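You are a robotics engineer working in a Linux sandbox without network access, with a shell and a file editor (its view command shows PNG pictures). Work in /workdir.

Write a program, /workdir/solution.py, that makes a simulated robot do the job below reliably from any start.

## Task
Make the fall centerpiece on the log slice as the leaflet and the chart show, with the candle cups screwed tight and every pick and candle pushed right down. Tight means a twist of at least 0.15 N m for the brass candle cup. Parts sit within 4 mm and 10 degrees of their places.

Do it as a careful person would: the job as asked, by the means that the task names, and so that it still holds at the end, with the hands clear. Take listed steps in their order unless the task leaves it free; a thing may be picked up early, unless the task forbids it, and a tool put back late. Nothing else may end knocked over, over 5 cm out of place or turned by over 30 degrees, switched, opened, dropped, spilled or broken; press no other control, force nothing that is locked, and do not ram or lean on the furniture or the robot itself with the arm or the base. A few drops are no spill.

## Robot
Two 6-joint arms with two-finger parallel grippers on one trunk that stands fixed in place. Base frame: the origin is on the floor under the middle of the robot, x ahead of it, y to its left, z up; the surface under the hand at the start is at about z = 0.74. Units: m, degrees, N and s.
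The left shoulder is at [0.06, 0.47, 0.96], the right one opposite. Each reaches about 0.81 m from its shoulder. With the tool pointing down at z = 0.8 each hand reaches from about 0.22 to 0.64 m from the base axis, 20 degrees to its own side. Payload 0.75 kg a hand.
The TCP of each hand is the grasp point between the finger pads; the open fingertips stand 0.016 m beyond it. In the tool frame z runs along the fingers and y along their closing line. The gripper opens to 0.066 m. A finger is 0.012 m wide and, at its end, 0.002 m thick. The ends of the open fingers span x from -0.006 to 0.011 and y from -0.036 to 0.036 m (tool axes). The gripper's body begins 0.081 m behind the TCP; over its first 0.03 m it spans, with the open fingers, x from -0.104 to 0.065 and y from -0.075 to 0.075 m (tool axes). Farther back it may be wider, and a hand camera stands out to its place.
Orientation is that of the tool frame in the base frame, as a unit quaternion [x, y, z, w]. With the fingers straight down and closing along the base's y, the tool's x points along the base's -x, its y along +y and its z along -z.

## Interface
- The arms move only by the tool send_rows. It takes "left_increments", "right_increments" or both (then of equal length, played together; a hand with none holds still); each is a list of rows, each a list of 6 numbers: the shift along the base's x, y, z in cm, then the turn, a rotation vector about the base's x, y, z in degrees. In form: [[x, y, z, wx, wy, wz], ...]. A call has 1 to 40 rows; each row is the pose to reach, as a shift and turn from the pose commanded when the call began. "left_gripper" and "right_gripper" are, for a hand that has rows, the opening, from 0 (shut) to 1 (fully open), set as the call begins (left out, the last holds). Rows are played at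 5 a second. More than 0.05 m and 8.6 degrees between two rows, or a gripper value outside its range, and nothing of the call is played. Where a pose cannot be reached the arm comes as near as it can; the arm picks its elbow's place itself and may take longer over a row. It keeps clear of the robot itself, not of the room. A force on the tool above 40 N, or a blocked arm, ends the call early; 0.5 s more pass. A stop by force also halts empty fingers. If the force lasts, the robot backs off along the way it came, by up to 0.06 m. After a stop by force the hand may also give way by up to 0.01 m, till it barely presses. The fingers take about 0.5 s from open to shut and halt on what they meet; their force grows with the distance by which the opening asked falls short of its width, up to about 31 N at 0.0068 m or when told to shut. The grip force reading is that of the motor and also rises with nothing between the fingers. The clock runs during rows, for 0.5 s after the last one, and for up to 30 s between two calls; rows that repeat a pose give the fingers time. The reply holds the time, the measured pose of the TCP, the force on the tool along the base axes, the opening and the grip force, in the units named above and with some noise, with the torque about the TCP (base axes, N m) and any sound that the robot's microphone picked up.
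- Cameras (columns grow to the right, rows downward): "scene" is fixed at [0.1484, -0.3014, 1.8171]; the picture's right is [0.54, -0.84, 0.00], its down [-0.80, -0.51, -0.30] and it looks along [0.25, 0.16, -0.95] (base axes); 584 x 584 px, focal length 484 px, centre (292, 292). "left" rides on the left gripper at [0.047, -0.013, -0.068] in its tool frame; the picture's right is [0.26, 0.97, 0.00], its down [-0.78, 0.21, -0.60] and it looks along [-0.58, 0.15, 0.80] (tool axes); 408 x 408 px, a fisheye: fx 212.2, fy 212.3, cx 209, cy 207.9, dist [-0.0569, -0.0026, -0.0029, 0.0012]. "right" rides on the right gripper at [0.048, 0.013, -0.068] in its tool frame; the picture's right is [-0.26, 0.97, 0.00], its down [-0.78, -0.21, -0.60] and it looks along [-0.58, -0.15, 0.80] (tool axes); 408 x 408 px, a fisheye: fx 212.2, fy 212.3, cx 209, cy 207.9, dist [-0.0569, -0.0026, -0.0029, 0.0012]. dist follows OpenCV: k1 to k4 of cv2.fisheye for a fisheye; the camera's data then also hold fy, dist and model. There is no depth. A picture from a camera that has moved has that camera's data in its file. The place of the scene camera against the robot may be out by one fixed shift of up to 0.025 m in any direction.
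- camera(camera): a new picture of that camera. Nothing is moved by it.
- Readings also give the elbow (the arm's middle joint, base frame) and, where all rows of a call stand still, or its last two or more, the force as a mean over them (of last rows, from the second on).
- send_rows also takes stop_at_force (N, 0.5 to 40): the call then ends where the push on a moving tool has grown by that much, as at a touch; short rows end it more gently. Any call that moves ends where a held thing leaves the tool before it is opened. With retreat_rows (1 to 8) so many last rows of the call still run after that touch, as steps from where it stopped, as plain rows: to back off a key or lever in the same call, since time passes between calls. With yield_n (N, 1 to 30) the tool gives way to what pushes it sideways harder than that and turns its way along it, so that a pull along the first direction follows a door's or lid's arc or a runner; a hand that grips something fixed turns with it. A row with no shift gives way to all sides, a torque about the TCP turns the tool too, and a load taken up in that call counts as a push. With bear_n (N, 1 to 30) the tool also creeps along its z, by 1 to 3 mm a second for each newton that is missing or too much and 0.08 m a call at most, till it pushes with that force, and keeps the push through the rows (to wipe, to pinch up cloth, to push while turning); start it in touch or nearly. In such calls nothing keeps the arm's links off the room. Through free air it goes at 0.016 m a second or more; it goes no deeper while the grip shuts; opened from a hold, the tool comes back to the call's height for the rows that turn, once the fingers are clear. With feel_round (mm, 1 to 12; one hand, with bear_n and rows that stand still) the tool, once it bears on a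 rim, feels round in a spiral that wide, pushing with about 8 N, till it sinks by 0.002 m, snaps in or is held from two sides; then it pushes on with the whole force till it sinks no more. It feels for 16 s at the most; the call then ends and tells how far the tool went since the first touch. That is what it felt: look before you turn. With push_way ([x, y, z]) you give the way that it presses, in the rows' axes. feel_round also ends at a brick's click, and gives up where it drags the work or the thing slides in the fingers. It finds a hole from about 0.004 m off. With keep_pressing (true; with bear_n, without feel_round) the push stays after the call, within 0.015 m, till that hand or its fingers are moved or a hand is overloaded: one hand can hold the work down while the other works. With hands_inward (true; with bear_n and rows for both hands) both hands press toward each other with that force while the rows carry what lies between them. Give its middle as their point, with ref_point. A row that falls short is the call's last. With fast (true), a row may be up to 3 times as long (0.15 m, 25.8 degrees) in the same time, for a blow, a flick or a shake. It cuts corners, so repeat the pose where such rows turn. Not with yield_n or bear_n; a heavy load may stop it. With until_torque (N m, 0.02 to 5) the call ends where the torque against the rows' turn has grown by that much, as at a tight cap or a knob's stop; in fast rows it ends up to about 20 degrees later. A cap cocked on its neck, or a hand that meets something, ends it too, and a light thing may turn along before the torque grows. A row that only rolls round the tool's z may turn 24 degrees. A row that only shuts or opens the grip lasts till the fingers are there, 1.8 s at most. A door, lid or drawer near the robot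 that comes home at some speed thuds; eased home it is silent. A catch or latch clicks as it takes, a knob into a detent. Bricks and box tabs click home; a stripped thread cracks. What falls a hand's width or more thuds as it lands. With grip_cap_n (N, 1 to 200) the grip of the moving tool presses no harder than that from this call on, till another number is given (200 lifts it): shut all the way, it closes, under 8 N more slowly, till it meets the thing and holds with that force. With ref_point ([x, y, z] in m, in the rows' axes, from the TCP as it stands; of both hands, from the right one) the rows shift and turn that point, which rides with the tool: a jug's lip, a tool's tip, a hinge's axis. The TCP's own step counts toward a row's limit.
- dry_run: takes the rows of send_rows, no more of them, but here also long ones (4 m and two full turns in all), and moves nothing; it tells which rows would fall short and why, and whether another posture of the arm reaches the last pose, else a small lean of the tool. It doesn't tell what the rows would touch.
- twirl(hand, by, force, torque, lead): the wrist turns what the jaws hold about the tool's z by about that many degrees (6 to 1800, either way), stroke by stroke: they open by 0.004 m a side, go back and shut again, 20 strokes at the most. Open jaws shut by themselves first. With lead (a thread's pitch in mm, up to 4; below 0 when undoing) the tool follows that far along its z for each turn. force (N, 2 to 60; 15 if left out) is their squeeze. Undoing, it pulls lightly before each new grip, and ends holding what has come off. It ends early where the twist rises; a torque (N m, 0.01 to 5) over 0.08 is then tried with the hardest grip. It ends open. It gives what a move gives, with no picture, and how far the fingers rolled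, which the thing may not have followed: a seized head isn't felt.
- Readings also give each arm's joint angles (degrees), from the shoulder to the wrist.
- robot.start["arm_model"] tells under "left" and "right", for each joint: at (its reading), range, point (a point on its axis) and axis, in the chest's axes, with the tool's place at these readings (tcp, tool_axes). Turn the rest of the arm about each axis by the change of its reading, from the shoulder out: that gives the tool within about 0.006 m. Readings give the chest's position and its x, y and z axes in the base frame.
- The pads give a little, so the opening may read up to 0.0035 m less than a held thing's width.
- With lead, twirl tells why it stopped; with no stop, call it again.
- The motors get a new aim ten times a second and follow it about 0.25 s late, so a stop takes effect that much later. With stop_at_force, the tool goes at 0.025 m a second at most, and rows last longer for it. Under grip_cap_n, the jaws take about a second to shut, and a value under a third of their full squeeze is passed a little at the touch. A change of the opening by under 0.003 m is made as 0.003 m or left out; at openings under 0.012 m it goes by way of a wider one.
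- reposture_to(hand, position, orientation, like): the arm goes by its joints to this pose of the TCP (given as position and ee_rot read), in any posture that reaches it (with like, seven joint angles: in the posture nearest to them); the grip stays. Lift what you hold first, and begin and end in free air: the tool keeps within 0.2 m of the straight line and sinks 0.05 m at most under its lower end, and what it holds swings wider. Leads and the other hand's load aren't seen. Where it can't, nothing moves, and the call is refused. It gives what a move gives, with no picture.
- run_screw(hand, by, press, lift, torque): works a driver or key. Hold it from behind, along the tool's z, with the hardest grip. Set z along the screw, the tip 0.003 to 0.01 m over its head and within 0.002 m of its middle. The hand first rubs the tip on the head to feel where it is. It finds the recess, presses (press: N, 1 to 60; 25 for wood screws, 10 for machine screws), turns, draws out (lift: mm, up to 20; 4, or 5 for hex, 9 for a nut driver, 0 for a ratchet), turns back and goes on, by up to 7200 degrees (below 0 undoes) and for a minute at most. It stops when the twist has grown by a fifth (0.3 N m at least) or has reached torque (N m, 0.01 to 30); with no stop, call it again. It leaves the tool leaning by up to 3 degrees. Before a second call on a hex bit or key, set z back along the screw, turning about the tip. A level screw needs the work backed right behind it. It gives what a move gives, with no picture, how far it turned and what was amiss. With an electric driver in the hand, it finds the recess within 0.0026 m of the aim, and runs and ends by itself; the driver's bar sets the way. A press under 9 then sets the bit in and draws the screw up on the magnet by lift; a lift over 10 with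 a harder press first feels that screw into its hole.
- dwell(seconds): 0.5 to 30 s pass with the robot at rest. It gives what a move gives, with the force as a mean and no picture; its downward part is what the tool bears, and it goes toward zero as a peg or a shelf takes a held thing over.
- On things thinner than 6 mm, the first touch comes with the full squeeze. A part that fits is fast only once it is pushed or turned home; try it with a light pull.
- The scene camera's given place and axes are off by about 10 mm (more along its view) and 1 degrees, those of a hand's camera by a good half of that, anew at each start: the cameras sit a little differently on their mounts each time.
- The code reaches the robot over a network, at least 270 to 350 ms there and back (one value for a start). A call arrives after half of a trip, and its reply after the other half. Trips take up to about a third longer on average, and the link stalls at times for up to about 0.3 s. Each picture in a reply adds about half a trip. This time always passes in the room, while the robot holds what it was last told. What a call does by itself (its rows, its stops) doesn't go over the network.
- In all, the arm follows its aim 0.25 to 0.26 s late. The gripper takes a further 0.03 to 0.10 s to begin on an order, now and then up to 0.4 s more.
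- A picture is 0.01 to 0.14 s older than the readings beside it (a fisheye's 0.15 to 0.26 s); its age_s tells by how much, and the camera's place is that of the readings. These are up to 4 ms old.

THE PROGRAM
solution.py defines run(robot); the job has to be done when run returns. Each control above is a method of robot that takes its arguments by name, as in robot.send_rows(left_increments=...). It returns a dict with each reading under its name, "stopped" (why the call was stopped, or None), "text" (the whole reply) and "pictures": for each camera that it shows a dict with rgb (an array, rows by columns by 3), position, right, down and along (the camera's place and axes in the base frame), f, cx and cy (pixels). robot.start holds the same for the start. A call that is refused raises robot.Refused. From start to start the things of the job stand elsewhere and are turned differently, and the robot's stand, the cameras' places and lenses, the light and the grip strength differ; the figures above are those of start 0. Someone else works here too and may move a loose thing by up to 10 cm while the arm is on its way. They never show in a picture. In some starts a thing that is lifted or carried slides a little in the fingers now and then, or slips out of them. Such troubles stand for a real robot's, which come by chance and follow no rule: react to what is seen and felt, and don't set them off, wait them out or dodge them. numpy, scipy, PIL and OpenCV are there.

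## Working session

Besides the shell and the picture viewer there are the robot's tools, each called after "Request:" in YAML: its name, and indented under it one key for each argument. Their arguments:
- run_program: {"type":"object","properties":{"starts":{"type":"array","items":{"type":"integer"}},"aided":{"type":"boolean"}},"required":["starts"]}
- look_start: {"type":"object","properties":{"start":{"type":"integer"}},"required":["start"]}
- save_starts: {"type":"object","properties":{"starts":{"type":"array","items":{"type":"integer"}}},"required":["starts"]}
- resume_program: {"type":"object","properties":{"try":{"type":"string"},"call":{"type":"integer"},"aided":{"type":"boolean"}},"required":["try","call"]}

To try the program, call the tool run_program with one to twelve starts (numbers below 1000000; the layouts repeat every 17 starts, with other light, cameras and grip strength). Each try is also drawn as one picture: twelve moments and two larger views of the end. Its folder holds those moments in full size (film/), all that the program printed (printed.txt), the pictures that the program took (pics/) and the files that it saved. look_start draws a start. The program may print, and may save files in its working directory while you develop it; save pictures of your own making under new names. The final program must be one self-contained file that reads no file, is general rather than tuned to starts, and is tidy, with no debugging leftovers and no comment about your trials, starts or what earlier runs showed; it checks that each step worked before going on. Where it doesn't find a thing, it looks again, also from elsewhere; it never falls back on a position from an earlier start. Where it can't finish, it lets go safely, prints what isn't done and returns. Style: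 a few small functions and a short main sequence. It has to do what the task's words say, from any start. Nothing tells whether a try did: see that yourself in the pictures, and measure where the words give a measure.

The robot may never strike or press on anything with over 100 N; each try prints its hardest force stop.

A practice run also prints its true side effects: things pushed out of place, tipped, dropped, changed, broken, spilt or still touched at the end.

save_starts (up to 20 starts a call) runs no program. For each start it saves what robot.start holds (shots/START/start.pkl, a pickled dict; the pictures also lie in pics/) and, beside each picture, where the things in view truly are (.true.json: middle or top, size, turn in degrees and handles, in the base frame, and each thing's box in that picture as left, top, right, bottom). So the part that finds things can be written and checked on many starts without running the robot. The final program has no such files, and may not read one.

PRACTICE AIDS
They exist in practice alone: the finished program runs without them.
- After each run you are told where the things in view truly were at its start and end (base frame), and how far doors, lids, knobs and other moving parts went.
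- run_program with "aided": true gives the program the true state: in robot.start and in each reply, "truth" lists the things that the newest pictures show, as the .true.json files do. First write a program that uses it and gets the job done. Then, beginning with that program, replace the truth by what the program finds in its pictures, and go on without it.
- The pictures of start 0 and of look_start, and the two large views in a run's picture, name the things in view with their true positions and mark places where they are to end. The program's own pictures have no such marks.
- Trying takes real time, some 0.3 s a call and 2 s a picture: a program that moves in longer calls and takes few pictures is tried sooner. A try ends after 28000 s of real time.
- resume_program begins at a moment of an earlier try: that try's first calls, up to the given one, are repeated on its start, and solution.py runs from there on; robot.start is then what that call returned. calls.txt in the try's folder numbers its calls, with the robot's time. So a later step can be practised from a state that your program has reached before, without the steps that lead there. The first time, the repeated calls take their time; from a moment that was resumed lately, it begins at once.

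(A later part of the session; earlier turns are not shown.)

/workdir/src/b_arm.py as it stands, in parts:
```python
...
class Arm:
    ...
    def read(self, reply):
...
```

Request:
run_program:
  starts: [0,9,13,15]
  aided: true

```text
start 0: the program ran to its end; ended at 3778 s after 1899 calls; force stops 0; side effects: none; picture: runs/032_start0/film.png
truly, at the start (base frame, m): drilled log slice middle [0.369, -0.123, 0.76], turned -94.0 degrees; green hydrangea pick middle [0.4, -0.348, 0.783], turned -90.0 degrees; orange pumpkin pick middle [0.4, -0.42, 0.782], turned -43.0 degrees; red rose pick middle [0.398, -0.492, 0.777], turned 4.0 degrees; pine cone pick middle [0.327, -0.347, 0.787], turned 51.0 degrees; orange pumpkin pick middle [0.287, -0.5, 0.774], turned 1.0 degrees; white rose pick middle [0.329, -0.421, 0.777], turned 145.0 degrees; white rose pick middle [0.33, 0.098, 0.777], turned -168.0 degrees; orange pumpkin pick middle [0.508, 0.307, 0.774], turned 43.0 degrees; pine cone pick middle [0.4, 0.097, 0.787], turned -74.0 degrees; red rose pick middle [0.241, 0.294, 0.753], turned 104.0 degrees; orange pumpkin pick middle [0.328, 0.17, 0.782], turned 20.0 degrees; green hydrangea pick middle [0.4, 0.17, 0.783], turned 67.0 degrees; little chalk sign middle [0.471, 0.17, 0.782], turned -90.0 degrees; yellow taper candle middle [0.472, -0.42, 0.807], turned -90.0 degrees; yellow taper candle middle [0.472, 0.098, 0.807], turned -90.0 degrees
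truly, at the end (base frame, m): drilled log slice middle [0.363, -0.125, 0.76], turned -94.0 degrees; green hydrangea pick middle [0.4, -0.348, 0.783], turned -90.0 degrees; orange pumpkin pick middle [0.4, -0.42, 0.782], turned -43.0 degrees; red rose pick middle [0.398, -0.492, 0.777], turned 4.0 degrees; pine cone pick middle [0.327, -0.347, 0.787], turned 51.0 degrees; orange pumpkin pick middle [0.287, -0.5, 0.774], turned 1.0 degrees; white rose pick middle [0.329, -0.421, 0.777], turned 145.0 degrees; white rose pick middle [0.33, 0.098, 0.777], turned -168.0 degrees; orange pumpkin pick middle [0.508, 0.307, 0.774], turned 43.0 degrees; pine cone pick middle [0.4, 0.097, 0.787], turned -74.0 degrees; red rose pick middle [0.241, 0.294, 0.753], turned 104.0 degrees; orange pumpkin pick middle [0.328, 0.17, 0.782], turned 20.0 degrees; green hydrangea pick middle [0.4, 0.17, 0.783], turned 67.0 degrees; little chalk sign middle [0.244, -0.116, 0.786], turned -94.0 degrees; yellow taper candle middle [0.472, -0.42, 0.807], turned -90.0 degrees; yellow taper candle middle [0.472, 0.098, 0.807], turned -90.0 degrees
Looking again, as the candle cup does not go into its place.
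Looking again, as the sign did not stay in its place.
Looking again, as a sign is not to be seen.
Looking again, as a sign is not to be seen.
Looking again, as a sign is not to be seen.
Looking again, as a sign is not to be seen.
Looking again, as a sign is not to be seen.
EXC    ~~~~^^^^^^^^^^^^^^^^^^^
  File "/workdir/src/k_main.py", line 84, in fill
    raise Trouble("a %s could not be put in its place" % seat.kind.name)
kit.Trouble: a sign could not be put in its place

start 9: the program ran to its end; ended at 4217 s after 1894 calls; force stops 0; side effects: cp green2 on the floor; picture: runs/032_start9/film.png
truly, at the start (base frame, m): drilled log slice middle [0.491, -0.022, 0.76], turned -94.0 degrees; green hydrangea pick middle [0.55, -0.248, 0.783], turned -90.0 degrees; orange pumpkin pick middle [0.55, -0.32, 0.782], turned -43.0 degrees; red rose pick middle [0.607, -0.454, 0.753], turned -93.0 degrees; pine cone pick middle [0.477, -0.246, 0.787], turned 51.0 degrees; orange pumpkin pick middle [0.439, -0.405, 0.774], turned -39.0 degrees; white rose pick middle [0.48, -0.321, 0.777], turned 145.0 degrees; white rose pick middle [0.48, 0.198, 0.777], turned -168.0 degrees; orange pumpkin pick middle [0.606, 0.424, 0.774], turned 160.0 degrees; pine cone pick middle [0.55, 0.197, 0.787], turned -74.0 degrees; red rose pick middle [0.4, 0.378, 0.753], turned 57.0 degrees; orange pumpkin pick middle [0.478, 0.27, 0.782], turned 20.0 degrees; green hydrangea pick middle [0.55, 0.27, 0.783], turned 67.0 degrees; little chalk sign middle [0.621, 0.27, 0.782], turned -90.0 degrees; yellow taper candle middle [0.622, -0.32, 0.807], turned -90.0 degrees; yellow taper candle middle [0.622, 0.198, 0.807], turned -90.0 degrees
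truly, at the end (base frame, m): drilled log slice middle [0.49, -0.023, 0.76], turned -94.0 degrees; green hydrangea pick middle [0.605, -0.059, 0.787], turned -19.0 degrees; orange pumpkin pick middle [0.575, -0.105, 0.786], turned -58.0 degrees; red rose pick middle [0.526, -0.136, 0.781], turned -21.0 degrees; pine cone pick middle [0.477, -0.246, 0.787], turned 51.0 degrees; orange pumpkin pick middle [0.42, -0.12, 0.786], turned -133.0 degrees; white rose pick middle [0.386, -0.079, 0.781], turned 149.0 degrees; white rose pick middle [0.394, 0.046, 0.781], turned 94.0 degrees; orange pumpkin pick middle [0.435, 0.085, 0.786], turned 65.0 degrees; pine cone pick middle [0.55, 0.197, 0.787], turned -74.0 degrees; red rose pick middle [0.542, 0.085, 0.781], turned -33.0 degrees; orange pumpkin pick middle [0.587, 0.048, 0.786], turned -64.0 degrees; little chalk sign middle [0.371, -0.014, 0.785], turned -94.0 degrees; yellow taper candle middle [0.622, -0.32, 0.807], turned -90.0 degrees; yellow taper candle middle [0.622, 0.198, 0.807], turned -90.0 degrees; yellow taper candle middle [0.622, 0.342, 0.807], turned -90.0 degrees
Looking again, as the red rose is not where it was.
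Looking again, as the hydrangea does not go into its place.
Looking again, as a hydrangea is not to be seen.
Looking again, as a hydrangea is not to be seen.
Looking again, as a hydrangea is not to be seen.
Looking again, as a hydrangea is not to be seen.
Looking again, as a hydrangea is not to be seen.
EXC ~~^^^^^^^^^^^^^^^^^^^
  File "/workdir/src/k_main.py", line 84, in fill
    raise Trouble("a %s could not be put in its place" % seat.kind.name)
kit.Trouble: a hydrangea could not be put in its place

start 13: the program ran to its end; ended at 4835 s after 2116 calls; force stops 0; side effects: none; picture: runs/032_start13/film.png
truly, at the start (base frame, m): drilled log slice middle [0.436, -0.186, 0.76], turned -89.0 degrees; green hydrangea pick middle [0.5, -0.398, 0.783], turned -90.0 degrees; orange pumpkin pick middle [0.5, -0.47, 0.782], turned -43.0 degrees; red rose pick middle [0.512, -0.668, 0.753], turned -135.0 degrees; pine cone pick middle [0.427, -0.397, 0.787], turned 51.0 degrees; orange pumpkin pick middle [0.408, -0.578, 0.774], turned -62.0 degrees; white rose pick middle [0.429, -0.471, 0.777], turned 145.0 degrees; white rose pick middle [0.43, 0.048, 0.777], turned -168.0 degrees; orange pumpkin pick middle [0.548, 0.245, 0.774], turned -20.0 degrees; pine cone pick middle [0.5, 0.047, 0.787], turned -74.0 degrees; red rose pick middle [0.36, 0.27, 0.753], turned -154.0 degrees; orange pumpkin pick middle [0.428, 0.12, 0.782], turned 20.0 degrees; green hydrangea pick middle [0.5, 0.12, 0.783], turned 67.0 degrees; little chalk sign middle [0.571, 0.12, 0.782], turned -90.0 degrees; yellow taper candle middle [0.572, -0.47, 0.807], turned -90.0 degrees; yellow taper candle middle [0.572, 0.048, 0.807], turned -90.0 degrees
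truly, at the end (base frame, m): drilled log slice middle [0.429, -0.189, 0.76], turned -89.0 degrees; pine cone pick middle [0.423, -0.308, 0.791], turned -38.0 degrees; orange pumpkin pick middle [0.368, -0.291, 0.786], turned -70.0 degrees; white rose pick middle [0.33, -0.254, 0.781], turned 154.0 degrees; white rose pick middle [0.328, -0.127, 0.781], turned 166.0 degrees; orange pumpkin pick middle [0.364, -0.087, 0.786], turned 31.0 degrees; pine cone pick middle [0.419, -0.069, 0.791], turned -93.0 degrees; red rose pick middle [0.475, -0.079, 0.781], turned 129.0 degrees; orange pumpkin pick middle [0.519, -0.109, 0.786], turned -68.0 degrees; little chalk sign middle [0.308, -0.191, 0.786], turned -89.0 degrees; yellow taper candle middle [0.572, -0.47, 0.807], turned -90.0 degrees; yellow taper candle middle [0.301, -0.432, 0.75], turned -89.0 degrees; yellow taper candle middle [0.572, 0.192, 0.807], turned -90.0 degrees; brass candle cup middle [0.407, -0.153, 0.789], turned 106.0 degrees; brass candle cup middle [0.471, -0.188, 0.789], turned -111.0 degrees; brass candle cup middle [0.408, -0.225, 0.789], turned 154.0 degrees
Looking again, as the sign is not where it was.
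Looking again, as the red rose could not be passed from hand to hand.
Looking again, as the candle could not be passed from hand to hand.
Looking again, as the candle is not where it was.
Looking again, as the candle is not where it was.
Looking again, as the candle is not where it was.
Looking again, as the candle is not where it was.
Looking again, as the candle is not where it was.
EXC  ~~~~^^^^^^^^^^^^^^^^^^^
  File "/workdir/src/k_main.py", line 84, in fill
    raise Trouble("a %s could not be put in its place" % seat.kind.name)
kit.Trouble: a candle could not be put in its place

start 15: the program ran to its end; ended at 6775 s after 3494 calls; force stops 0; side effects: none; picture: runs/032_start15/film.png
truly, at the start (base frame, m): drilled log slice middle [0.436, -0.062, 0.76], turned -91.0 degrees; green hydrangea pick middle [0.45, -0.298, 0.783], turned -90.0 degrees; orange pumpkin pick middle [0.45, -0.37, 0.782], turned -43.0 degrees; red rose pick middle [0.442, -0.547, 0.753], turned -51.0 degrees; pine cone pick middle [0.347, -0.286, 0.779], turned -109.0 degrees; orange pumpkin pick middle [0.237, -0.497, 0.774], turned -150.0 degrees; white rose pick middle [0.379, -0.371, 0.777], turned 145.0 degrees; white rose pick middle [0.38, 0.148, 0.777], turned -168.0 degrees; orange pumpkin pick middle [0.438, 0.424, 0.762], turned 63.0 degrees; pine cone pick middle [0.451, 0.147, 0.787], turned -74.0 degrees; red rose pick middle [0.334, 0.336, 0.753], turned -5.0 degrees; orange pumpkin pick middle [0.378, 0.22, 0.782], turned 20.0 degrees; green hydrangea pick middle [0.45, 0.22, 0.783], turned 67.0 degrees; little chalk sign middle [0.521, 0.22, 0.782], turned -90.0 degrees; yellow taper candle middle [0.522, -0.37, 0.807], turned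 -90.0 degrees; yellow taper candle middle [0.522, 0.148, 0.807], turned -90.0 degrees
truly, at the end (base frame, m): drilled log slice middle [0.417, -0.075, 0.76], turned -93.0 degrees; green hydrangea pick middle [0.532, -0.108, 0.787], turned 88.0 degrees; orange pumpkin pick middle [0.505, -0.157, 0.786], turned -126.0 degrees; red rose pick middle [0.46, -0.188, 0.781], turned -166.0 degrees; pine cone pick middle [0.401, -0.196, 0.791], turned 158.0 degrees; orange pumpkin pick middle [0.35, -0.175, 0.786], turned 117.0 degrees; white rose pick middle [0.311, -0.135, 0.781], turned 72.0 degrees; white rose pick middle [0.32, -0.007, 0.781], turned 100.0 degrees; orange pumpkin pick middle [0.361, 0.031, 0.786], turned 111.0 degrees; pine cone pick middle [0.415, 0.046, 0.791], turned -61.0 degrees; red rose pick middle [0.47, 0.035, 0.781], turned -112.0 degrees; orange pumpkin pick middle [0.513, -0.002, 0.786], turned 106.0 degrees; green hydrangea pick middle [0.535, -0.053, 0.787], turned 112.0 degrees; little chalk sign middle [0.298, -0.069, 0.785], turned -93.0 degrees; yellow taper candle middle [0.395, -0.11, 0.844], turned 176.0 degrees; yellow taper candle middle [0.459, -0.077, 0.844], turned -94.0 degrees
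Looking again, as the candle cup is not where it was.
Looking again, as the candle cup does not go into its place.
Looking again, as the candle cup does not go into its place.
```

View /workdir/runs/032_start15/film.png

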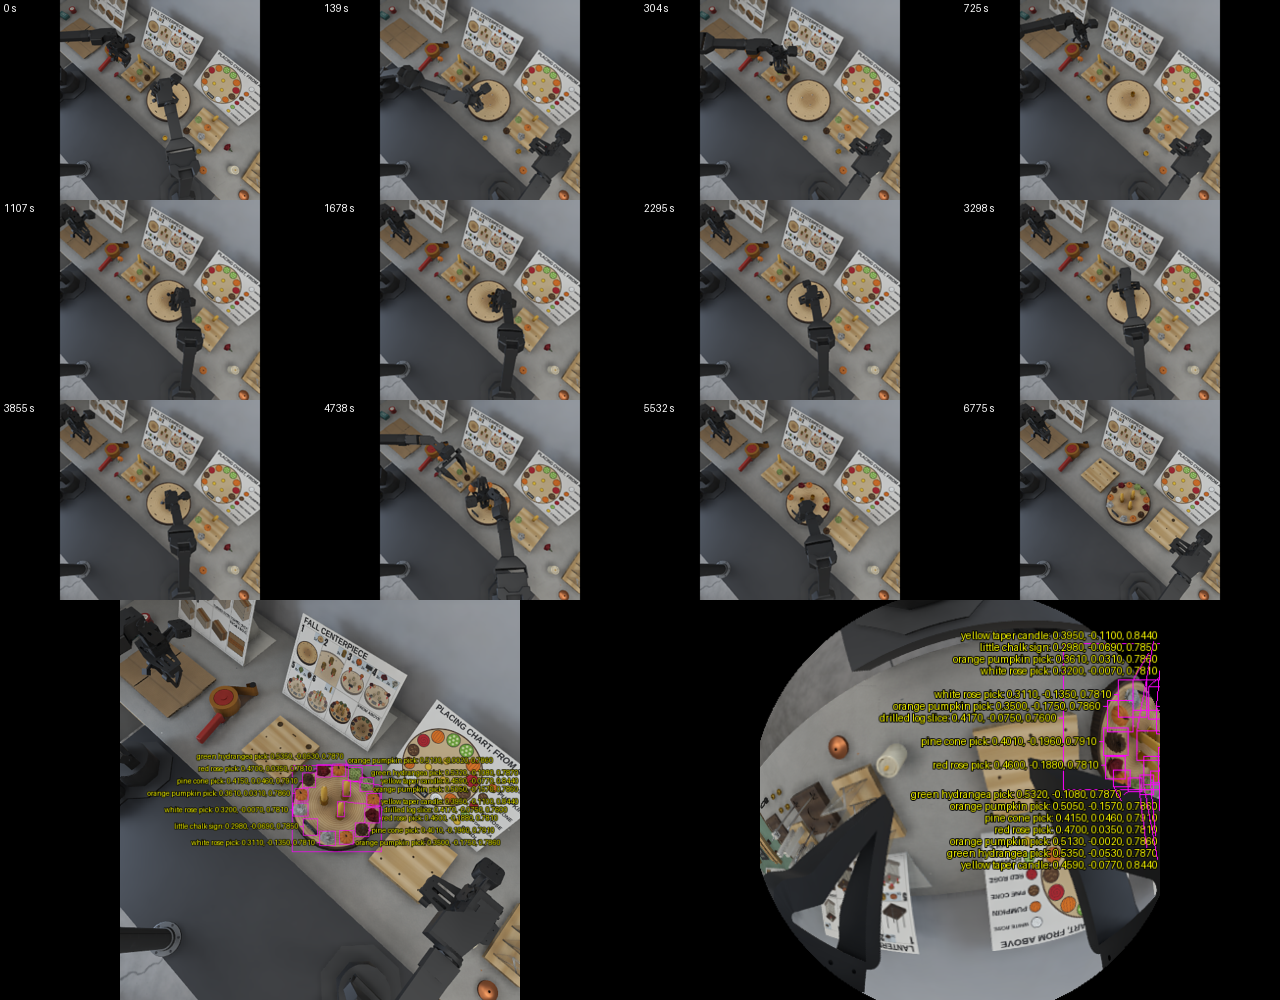

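```bash
cd /workdir; cat > cnotes.py <<'E'
"""one line per move"""
import sys,re
for run in sys.argv[1].split(','):
  L=open('runs/%s/notes.txt'%run).read().split('\n'); out=''; a=int(sys.argv[2]) if len(sys.argv)>2 else 0; b=int(sys.argv[3]) if len(sys.argv)>3 else 10**6
  print('==',run)
  num=lambda s:[float(x) for x in re.findall(r'-?\d+\.?\d*',s)]
  for i,l in enumerate(L):
    if not a<=i<b: continue
    if l.startswith('plan'):
        if out: print(out)
        w=l[5:l.index('[')].replace('candle cup','cup').replace('right','R').replace('left','L').strip(); out='%d %s c%d'%(i,w,min(num(l[l.index('['):].replace('inf','999'))))
    elif l.startswith('  there'):
        n=num(l); out+=' t%d/%d'%(100*n[0],round((n[1]**2+n[2]**2)**.5)) if n[0]<0.7 or (n[1]**2+n[2]**2)**.5>2.5 else ''
    elif l.startswith('  gripped'): out+=' w%.0f'%(1000*float(l.split(' w ')[1].split()[0]))
    elif l.startswith('  hold'): n=num(l); out+=' H%d(%d,%d,%d|%d)'%(100*n[0],*[round(x) for x in n[1:4]],__import__('math').degrees(__import__('math').acos(max(-1,min(1,n[9])))))
    elif l.startswith('  poke'): n=num(l); out+=' .' if n[2]>-1.5 and n[2]<5 else ' p(%.1f,%.1f,%.0f)'%tuple(n[:3])
    elif l.startswith('  pushed'): n=num(l); out+=' P%.0f'%n[2]
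    elif l.startswith('  regrip'): out+=' REGRIP'
    elif l.startswith('  tug'): out+=' tug%.1f'%num(l)[0]
    elif l.startswith('  screw'): n=num(l); out+=' S%s%d/%d'%(l.split()[1][0],n[0],n[1])
    elif l.startswith('  stroke'): last=num(l)[0]
    elif l.startswith('  creep'): n=num(l[:l.index(']')]); out+=' creep%d:%.2f'%(last,sum(n[2:])/len(n[2:]))
    elif l.startswith('  cup '): n=num(l); out+=' cup%d(%.1f,%.1f)'%(100*n[0],n[1],n[2])
    elif l.startswith('  met'): out+=' MET'
    elif l.startswith('OUT OF'): out+=' OOR'
    elif 'stopped:' in l and 'torque' not in l: out+=' STOP'+l.split()[0][1:]
    elif l.startswith('TROUBLE'): out+=' !!%d %s'%(i,l[8:].replace('the ','')[-28:])
    elif l.startswith('  DONE'): out+=' ok'
    elif l.startswith('SNAP'): out+=' #'+l.split()[1]
    elif l.startswith('  CHECK'): out+='\n'+l
  print(out)
E
python3 cnotes.py 032_start15,032_start0
```

```text
== 032_start15
 #161
5 cup R c3 w27 H84(2,0,-3|19) p(-0.1,0.0,-2) P-2 Sr45/0 creep1074:0.26 ok #255
34 cup R c1 t0/1 !!36 ndle cup is not where it was #328
40 cup R c2 w27 H93(4,0,-4|12) . . . . . . . . . . H92(6,0,-4|17) . . . . . . . . . . H91(6,0,-4|17) . . . . . . . . . . H90(6,0,-4|19) . . . . . . . . . . H91(7,0,-3|22) . . . . . . . . . . !!111 p does not go into its place #1193
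115 cup R c1 t93/3 w27 H94(2,0,-5|4) . . . . . . . . . . H94(3,0,-6|8) . . . . . . . . . . H93(5,0,-5|14) . . . . . . . . . . H91(6,0,-4|19) . . . . . . . . . . H87(6,0,-3|22) . . . . . . . . . . OOR !!187 p does not go into its place #2124
191 cup R c0 w27 H92(2,0,-5|2) . p(-0.8,0.3,-2) P-2 Sr45/0 creep1074:0.17 ok #2222
221 cup L c1 t91/3 w28 H83(2,1,-4|7) p(0.2,-1.2,-3) P-3 Sr45/0 creep1068:0.25 ok #2323
250 sign L c1 t81/5 w5 H80(2,0,-5|5) p(-0.5,-0.7,-12) P-18 t82/6 ok #2388
264 pumpkin R c0 w41 H96(1,-1,-1|2) p(0.5,-0.1,-12) P-17 ok #2445
278 pumpkin L c4 w41 H96(0,-1,1|20) p(-0.5,-0.3,-12) P-18 ok #2510
292 pumpkin R c1 w40 H96(0,0,-2|5) p(0.0,0.2,-12) P-17 ok #2564
306 pumpkin L c17 w40 H80(0,0,4|129) REGRIP tug4.1 tug1.8 H96(0,1,5|3) p(0.3,-0.4,-12) P-17 ok #2668
331 red rose R c17 w33 H93(1,1,-3|85) REGRIP tug1.2 tug2.7 H95(-2,2,3|6) p(-0.5,0.7,-12) P-17 t91/4 ok #2769
356 red rose L c14 w40 H91(-2,1,4|29) p(-0.2,0.1,-12) P-18 t91/3 ok #2824
370 white rose R c0 w32 H93(-1,0,2|4) p(0.0,-0.2,-13) P-17 t72/6 ok #2879
384 white rose L c0 w40 H91(0,0,7|0) p(0.5,-0.9,-13) P-16 t71/4 ok #2938
398 hydrangea R c1 w33 H92(0,0,0|6) p(-0.9,-0.4,-12) P-17 t98/3 ok #2993
412 hydrangea L c9 w26 H91(-1,0,3|35) . . . p(0.5,2.6,-13) P-18 t99/3 ok #3114
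429 pine cone R c0 w41 H97(1,-1,0|0) p(0.1,-0.1,-12) P-17 t60/4 ok #3172
443 pine cone L c0 w41 H96(0,-1,0|0) p(-0.6,-0.5,-14) P-17 t78/4 ok #3240
457 candle L c5 w20 H92(-1,1,-2|27) cup85(6.3,-0.6) p(-0.1,-0.9,-15) P-19 ok #3321
471 candle R c0 w20 H99(0,-1,-1|2) cup97(-0.7,1.0) . . p(1.5,-1.4,-12) P-18 ok #3411
487 candle L c2 w19 H91(0,0,-6|14) cup91(-1.3,-3.4) . p(-1.1,-0.3,-12) P-18 t76/4 ok #3491
== 032_start0
 #161
5 cup R c1 w28 H73(2,1,-1|5) p(0.2,1.0,-4) P-4 Sr45/0 creep1068:0.24 ok #256
34 cup R c20 w27 H74(-1,2,-1|9) . . . . . . . . . . H76(-2,2,-1|10) . . . . . . . . . . H75(-3,2,-2|9) . . . . . . . . . . H76(-2,3,-2|11) . . . . . . . . . . H68(-3,2,-3|16) . . . . . . . . . . !!105 p does not go into its place #1120
109 cup R c0 w27 H77(0,3,-2|6) . . p(-0.2,-2.1,-4) P-4 Sr45/0 creep1068:0.28 ok #1244
140 cup L c5 w27 H83(3,0,-2|29) . . . p(1.2,0.1,-3) P-3 Sr45/0 creep1068:0.31 ok #1403
172 sign L c1 t81/3 w5 H81(0,0,0|5) REGRIP tug2.3 tug1.8 H81(3,0,-1|6) p(-0.1,-0.8,-12) P-18 t60/13 !!195 gn did not stay in its place #1569 !!199 a sign is not to be seen #1635 !!203 a sign is not to be seen #1701 !!207 a sign is not to be seen #1767 !!211 a sign is not to be seen #1833 !!215 a sign is not to be seen #1899
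```

```bash
cd /workdir; python3 cnotes.py 032_start9,032_start13; cat > /tmp/pk.py <<'E'
import sys,re
L=open('runs/%s/notes.txt'%sys.argv[1]).read().split('\n'); out=''
for i in range(int(sys.argv[2]),int(sys.argv[3])):
    l=L[i]; n=[float(x) for x in re.findall(r'-?\d+\.?\d*',l)]
    if l.startswith('  poke'): out+=' (%.1f %.1f %.1f F%d)'%(*n[:3],n[9])
    elif l.startswith(('  hold','  holes','  slack','   slack','  pre')): out+='\n'+re.sub(r'\s+',' ',l)
print(out)
E
python3 /tmp/pk.py 032_start15 40 72; python3 /tmp/pk.py 032_start15 115 134;python3 /tmp/pk.py 032_start15 191 203; python3 /tmp/pk.py 032_start0 34 66;  python3 /tmp/pk.py 032_start0 109 122
```

```text
== 032_start9
 #165
4 cup R c4 w27 H91(-2,-1,-1|25) . p(0.3,0.0,-2) P-2 Sr16/27 creep1050:0.30 ok #300
48 cup R c1 w27 H95(1,0,1|0) p(0.3,-0.1,-4) P-4 Sr45/0 creep876:0.08 STOP394 creep1116:0.17 ok #407
79 cup L c1 w27 H86(1,1,-3|8) p(-0.3,-0.0,-3) P-3 Sl18/14 creep1068:0.21 ok #519
120 sign L c1 t81/3 w5 H87(3,0,-1|5) p(-0.1,0.1,-13) P-18 ok #573
134 pumpkin R c2 w39 H96(0,-2,0|14) p(0.8,-0.4,-12) P-19 ok #637
148 pumpkin L c5 w40 H95(0,-1,-1|24) p(-0.4,0.7,-15) P-18 ok #693
162 pumpkin R c2 w39 H96(1,0,-3|3) p(-0.5,-0.0,-12) P-19 ok #745
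176 pumpkin L c0 w41 H96(0,-1,-1|0) p(0.3,-0.0,-12) P-18 ok #808
190 red rose R c22 t0/0 !!192 red rose is not where it was #881
196 red rose R c17 t92/4 w40 H95(2,0,-2|65) REGRIP tug1.9 tug1.7 H96(0,0,2|13) p(-0.7,-0.1,-12) P-19 t91/3 ok #984
221 red rose L c15 w39 H83(2,1,-2|68) REGRIP tug0.7 tug2.8 H88(0,-1,0|12) p(0.7,-0.3,-13) P-20 ok #1088
246 white rose R c0 w37 H97(2,0,1|3) p(-0.1,0.1,-12) P-19 t64/6 ok #1147
260 white rose L c0 w40 H90(4,1,3|5) p(0.4,0.5,-12) P-18 t62/3 ok #1202
274 hydrangea R c5 w27 H95(-5,0,4|25) p(-1.3,-1.3,-14) P-19 t96/4 ok #1273
288 hydrangea L c20 w27 H81(0,0,-1|42) REGRIP tug2.6 tug0.7 H86(2,0,1|45) REGRIP tug4.2 tug1.4 H83(0,0,-1|43) REGRIP tug3.5 tug0.6 H83(2,2,1|40) REGRIP tug2.8 tug2.9 H85(6,0,-1|40) REGRIP tug3.8 tug1.5 !!349 a does not go into its place #1564 !!353  hydrangea is not to be seen #1630 !!357  hydrangea is not to be seen #1696 !!361  hydrangea is not to be seen #1762 !!365  hydrangea is not to be seen #1828 !!369  hydrangea is not to be seen #1894
== 032_start13
 #160
4 cup R c0 w27 H88(1,0,0|0) p(0.5,-0.1,-5) P-5 Sr45/0 creep1068:0.20 ok #258
33 cup R c1 w27 H85(2,0,-1|10) p(0.5,0.6,-5) P-5 Sr45/0 creep1068:0.14 creep1080:0.28 OOR ok #366
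67 cup R c0 t93/3 w27 H88(2,-1,-1|2) p(0.5,-0.4,-5) P-5 Sr45/0 creep1080:0.22 ok #473
96 sign L c21 t76/9 !!98 sign is not where it was #547
102 sign L c20 t76/7 w5 H78(3,-1,0|14) REGRIP tug2.3 tug1.5 H88(2,0,2|34) REGRIP tug0.6 tug3.6 H80(0,-1,0|39) . p(-0.6,0.6,-12) P-18 t84/5 ok #693
139 pumpkin R c0 w40 H96(0,1,1|0) p(-0.2,-0.3,-13) P-20 ok #753
153 pumpkin R c10 w40 H95(1,0,-1|29) p(0.7,0.2,-12) P-20 ok #803
167 pumpkin R c0 w39 H95(0,0,-2|15) p(0.5,-0.0,-13) P-18 ok #855
181 pumpkin L c2 t95/3 w41 H97(1,-1,3|13) p(-0.5,-0.7,-12) P-22 ok #924
195 red rose R c12 w39 H92(3,0,0|67) REGRIP tug0.5 !!208  be passed from hand to hand #1054
212 red rose R c16 w42 H90(2,-1,-2|59) REGRIP tug1.5 tug0.7 H92(1,0,-3|2) p(0.1,0.1,-13) P-20 t90/4 ok #1145
237 red rose L c15 t92/3 w25 H92(-1,1,-4|31) p(0.3,-0.1,-12) P-23 t91/3 ok #1210
251 white rose R c0 w38 H91(3,1,2|3) p(0.7,-0.9,-12) P-19 t71/3 ok #1265
265 white rose R c2 t90/4 w28 H94(1,0,7|10) p(0.2,0.7,-12) P-20 t86/4 ok #1319
279 hydrangea R c0 w36 H89(0,0,4|2) p(-1.2,-0.2,-15) P-20 t97/3 ok #1375
293 hydrangea L halt c16 w31 H93(-1,0,3|16) p(-1.2,1.5,-15) P-22
305 hydrangea R c0 w32 H94(1,0,-1|2) p(0.7,0.2,-12) P-21 ok #1506
319 pine cone R c0 w40 H97(1,1,6|2) p(-0.5,-0.7,-13) P-20 t73/3 ok #1563
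333 pine cone L c4 w41 H96(1,1,1|22) p(-0.5,0.3,-12) P-23 ok #1630
347 candle L halt c22 t90/7 w18 H96(4,0,-8|36) REGRIP tug3.6 tug0.4 !!364  be passed from hand to hand #1761
368 candle L halt c22 t92/11 !!370 candle is not where it was #1832
374 candle L halt c22 t92/10 !!376 candle is not where it was #1903
380 candle L halt c22 t93/8 !!382 candle is not where it was #1974
386 candle L halt c22 t91/8 !!388 candle is not where it was #2045
392 candle L halt c22 t92/10 !!394 candle is not where it was #2116

 pre [ 1.1 0.3 -0.4] [-0.115 -0.004 0.993]
 slack -0.2 mm
 hold: likeness 0.93 centre [ 3.8 -0.4 -4.5] tip [-0.8 0.6 18. ] axis [-0.202 0.045 0.978]
 holes [ 0 1 6 12] [-1.1 -0.4 -4.6] (-0.2 0.1 3.7 F5) (-1.1 0.9 3.8 F5) (0.7 -0.8 -1.1 F5) (1.2 2.4 4.1 F5) (0.0 -1.5 -1.1 F7) (2.4 1.0 3.7 F5) (-0.5 3.1 3.9 F6) (-2.0 1.3 3.7 F5) (0.9 -1.6 3.7 F7) (0.8 3.2 3.7 F8)
 slack 0.1 mm
 hold: likeness 0.92 centre [ 5.5 -0.3 -4. ] tip [-1.3 0.7 17.9] axis [-0.296 0.047 0.954]
 holes [ 0 1 6 7 12] [-0.6 -1.2 1.3] (0.8 -0.8 -0.4 F5) (-0.5 1.3 3.9 F5) (1.4 -0.7 -0.6 F7) (0.2 1.8 3.7 F8) (0.5 -1.5 -0.1 F5) (2.9 -0.5 3.5 F8) (-0.2 3.0 3.7 F5) (-1.7 0.7 3.9 F5) (1.8 -2.6 3.4 F5) (1.8 2.4 3.7 F5)

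 pre [-1.5 -0.6 -0.5] [-0.012 -0.007 1. ]
 slack -0.3 mm
 hold: likeness 0.94 centre [ 1.7 0.2 -5.4] tip [-0.1 -0.1 17.5] axis [-0.08 -0.014 0.997]
 holes [ 0 1 2 3 4 5 7 11] [-0.6 -0.2 -0.3] (0.4 0.4 -1.4 F5) (-1.3 0.3 3.7 F5) (1.6 -1.8 3.9 F5) (0.4 1.9 3.9 F6) (-0.4 -1.1 2.9 F7) (2.7 0.3 3.9 F5) (-1.4 2.3 3.8 F5) (-2.8 0.0 3.6 F6) (2.6 -2.3 3.7 F8) (2.4 3.8 3.9 F5)

 pre [ 0.5 -0.4 -0.6] [ 0.009 -0.006 1. ]
 slack -0.2 mm
 hold: likeness 0.92 centre [ 2.1 -0.2 -5.1] tip [ 1.4 -0.5 17.9] axis [-0.032 -0.014 0.999]
 holes [0 4 5 7] [-1.7 -1.3 -8.5] (-0.2 0.6 2.6 F8) (-0.8 0.3 -1.6 F6)

 pre [ 0.1 -0.5 0.3] [-0.418 -0.004 0.909]
 slack 5.1 mm
 hold: likeness 0.74 centre [-1.2 2.2 -1.2] tip [-4.9 1.3 21.5] axis [-0.161 -0.037 0.986]
 holes [ 0 1 5 6 7 12] [-1.8 -1.1 -4.5] (0.8 1.6 1.5 F7) (-0.9 0.8 1.8 F7) (2.1 -0.5 1.9 F6) (1.4 2.5 1.2 F5) (-0.1 -1.0 2.2 F7) (3.7 0.8 1.8 F6) (-0.6 3.2 1.0 F7) (-2.3 1.3 1.5 F6) (2.9 -1.1 2.2 F7) (2.5 4.5 0.6 F5)
 slack 5.1 mm
 hold: likeness 0.76 centre [-2. 1.5 -1.3] tip [-6.1 1.7 21.3] axis [-0.181 0.009 0.984]
 holes [0 1 5 6 7 8] [-0.1 0.2 -0.7] (2.4 1.9 0.8 F7) (-0.4 1.2 1.0 F6) (1.2 -0.6 1.2 F5) (1.2 2.4 0.3 F8) (0.4 -0.7 1.5 F5) (2.8 0.7 0.9 F6) (-1.0 3.7 0.6 F6) (-2.3 1.8 0.9 F8) (2.4 -2.6 1.7 F5) (2.2 3.3 0.4 F8)

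 pre [-0.2 0.8 -1.4] [-0.001 -0.002 1. ]
 slack 4.2 mm
 hold: likeness 0.77 centre [-0.5 2.8 -2.1] tip [ 1.9 2.3 20.7] axis [ 0.104 -0.021 0.994]
 holes [ 2 3 4 8 9 10] [-0.8 0.1 -0.7] (0.3 -0.3 -0.4 F5) (-0.7 0.4 -0.2 F8) (-0.2 -2.1 -4.2 F6)
```

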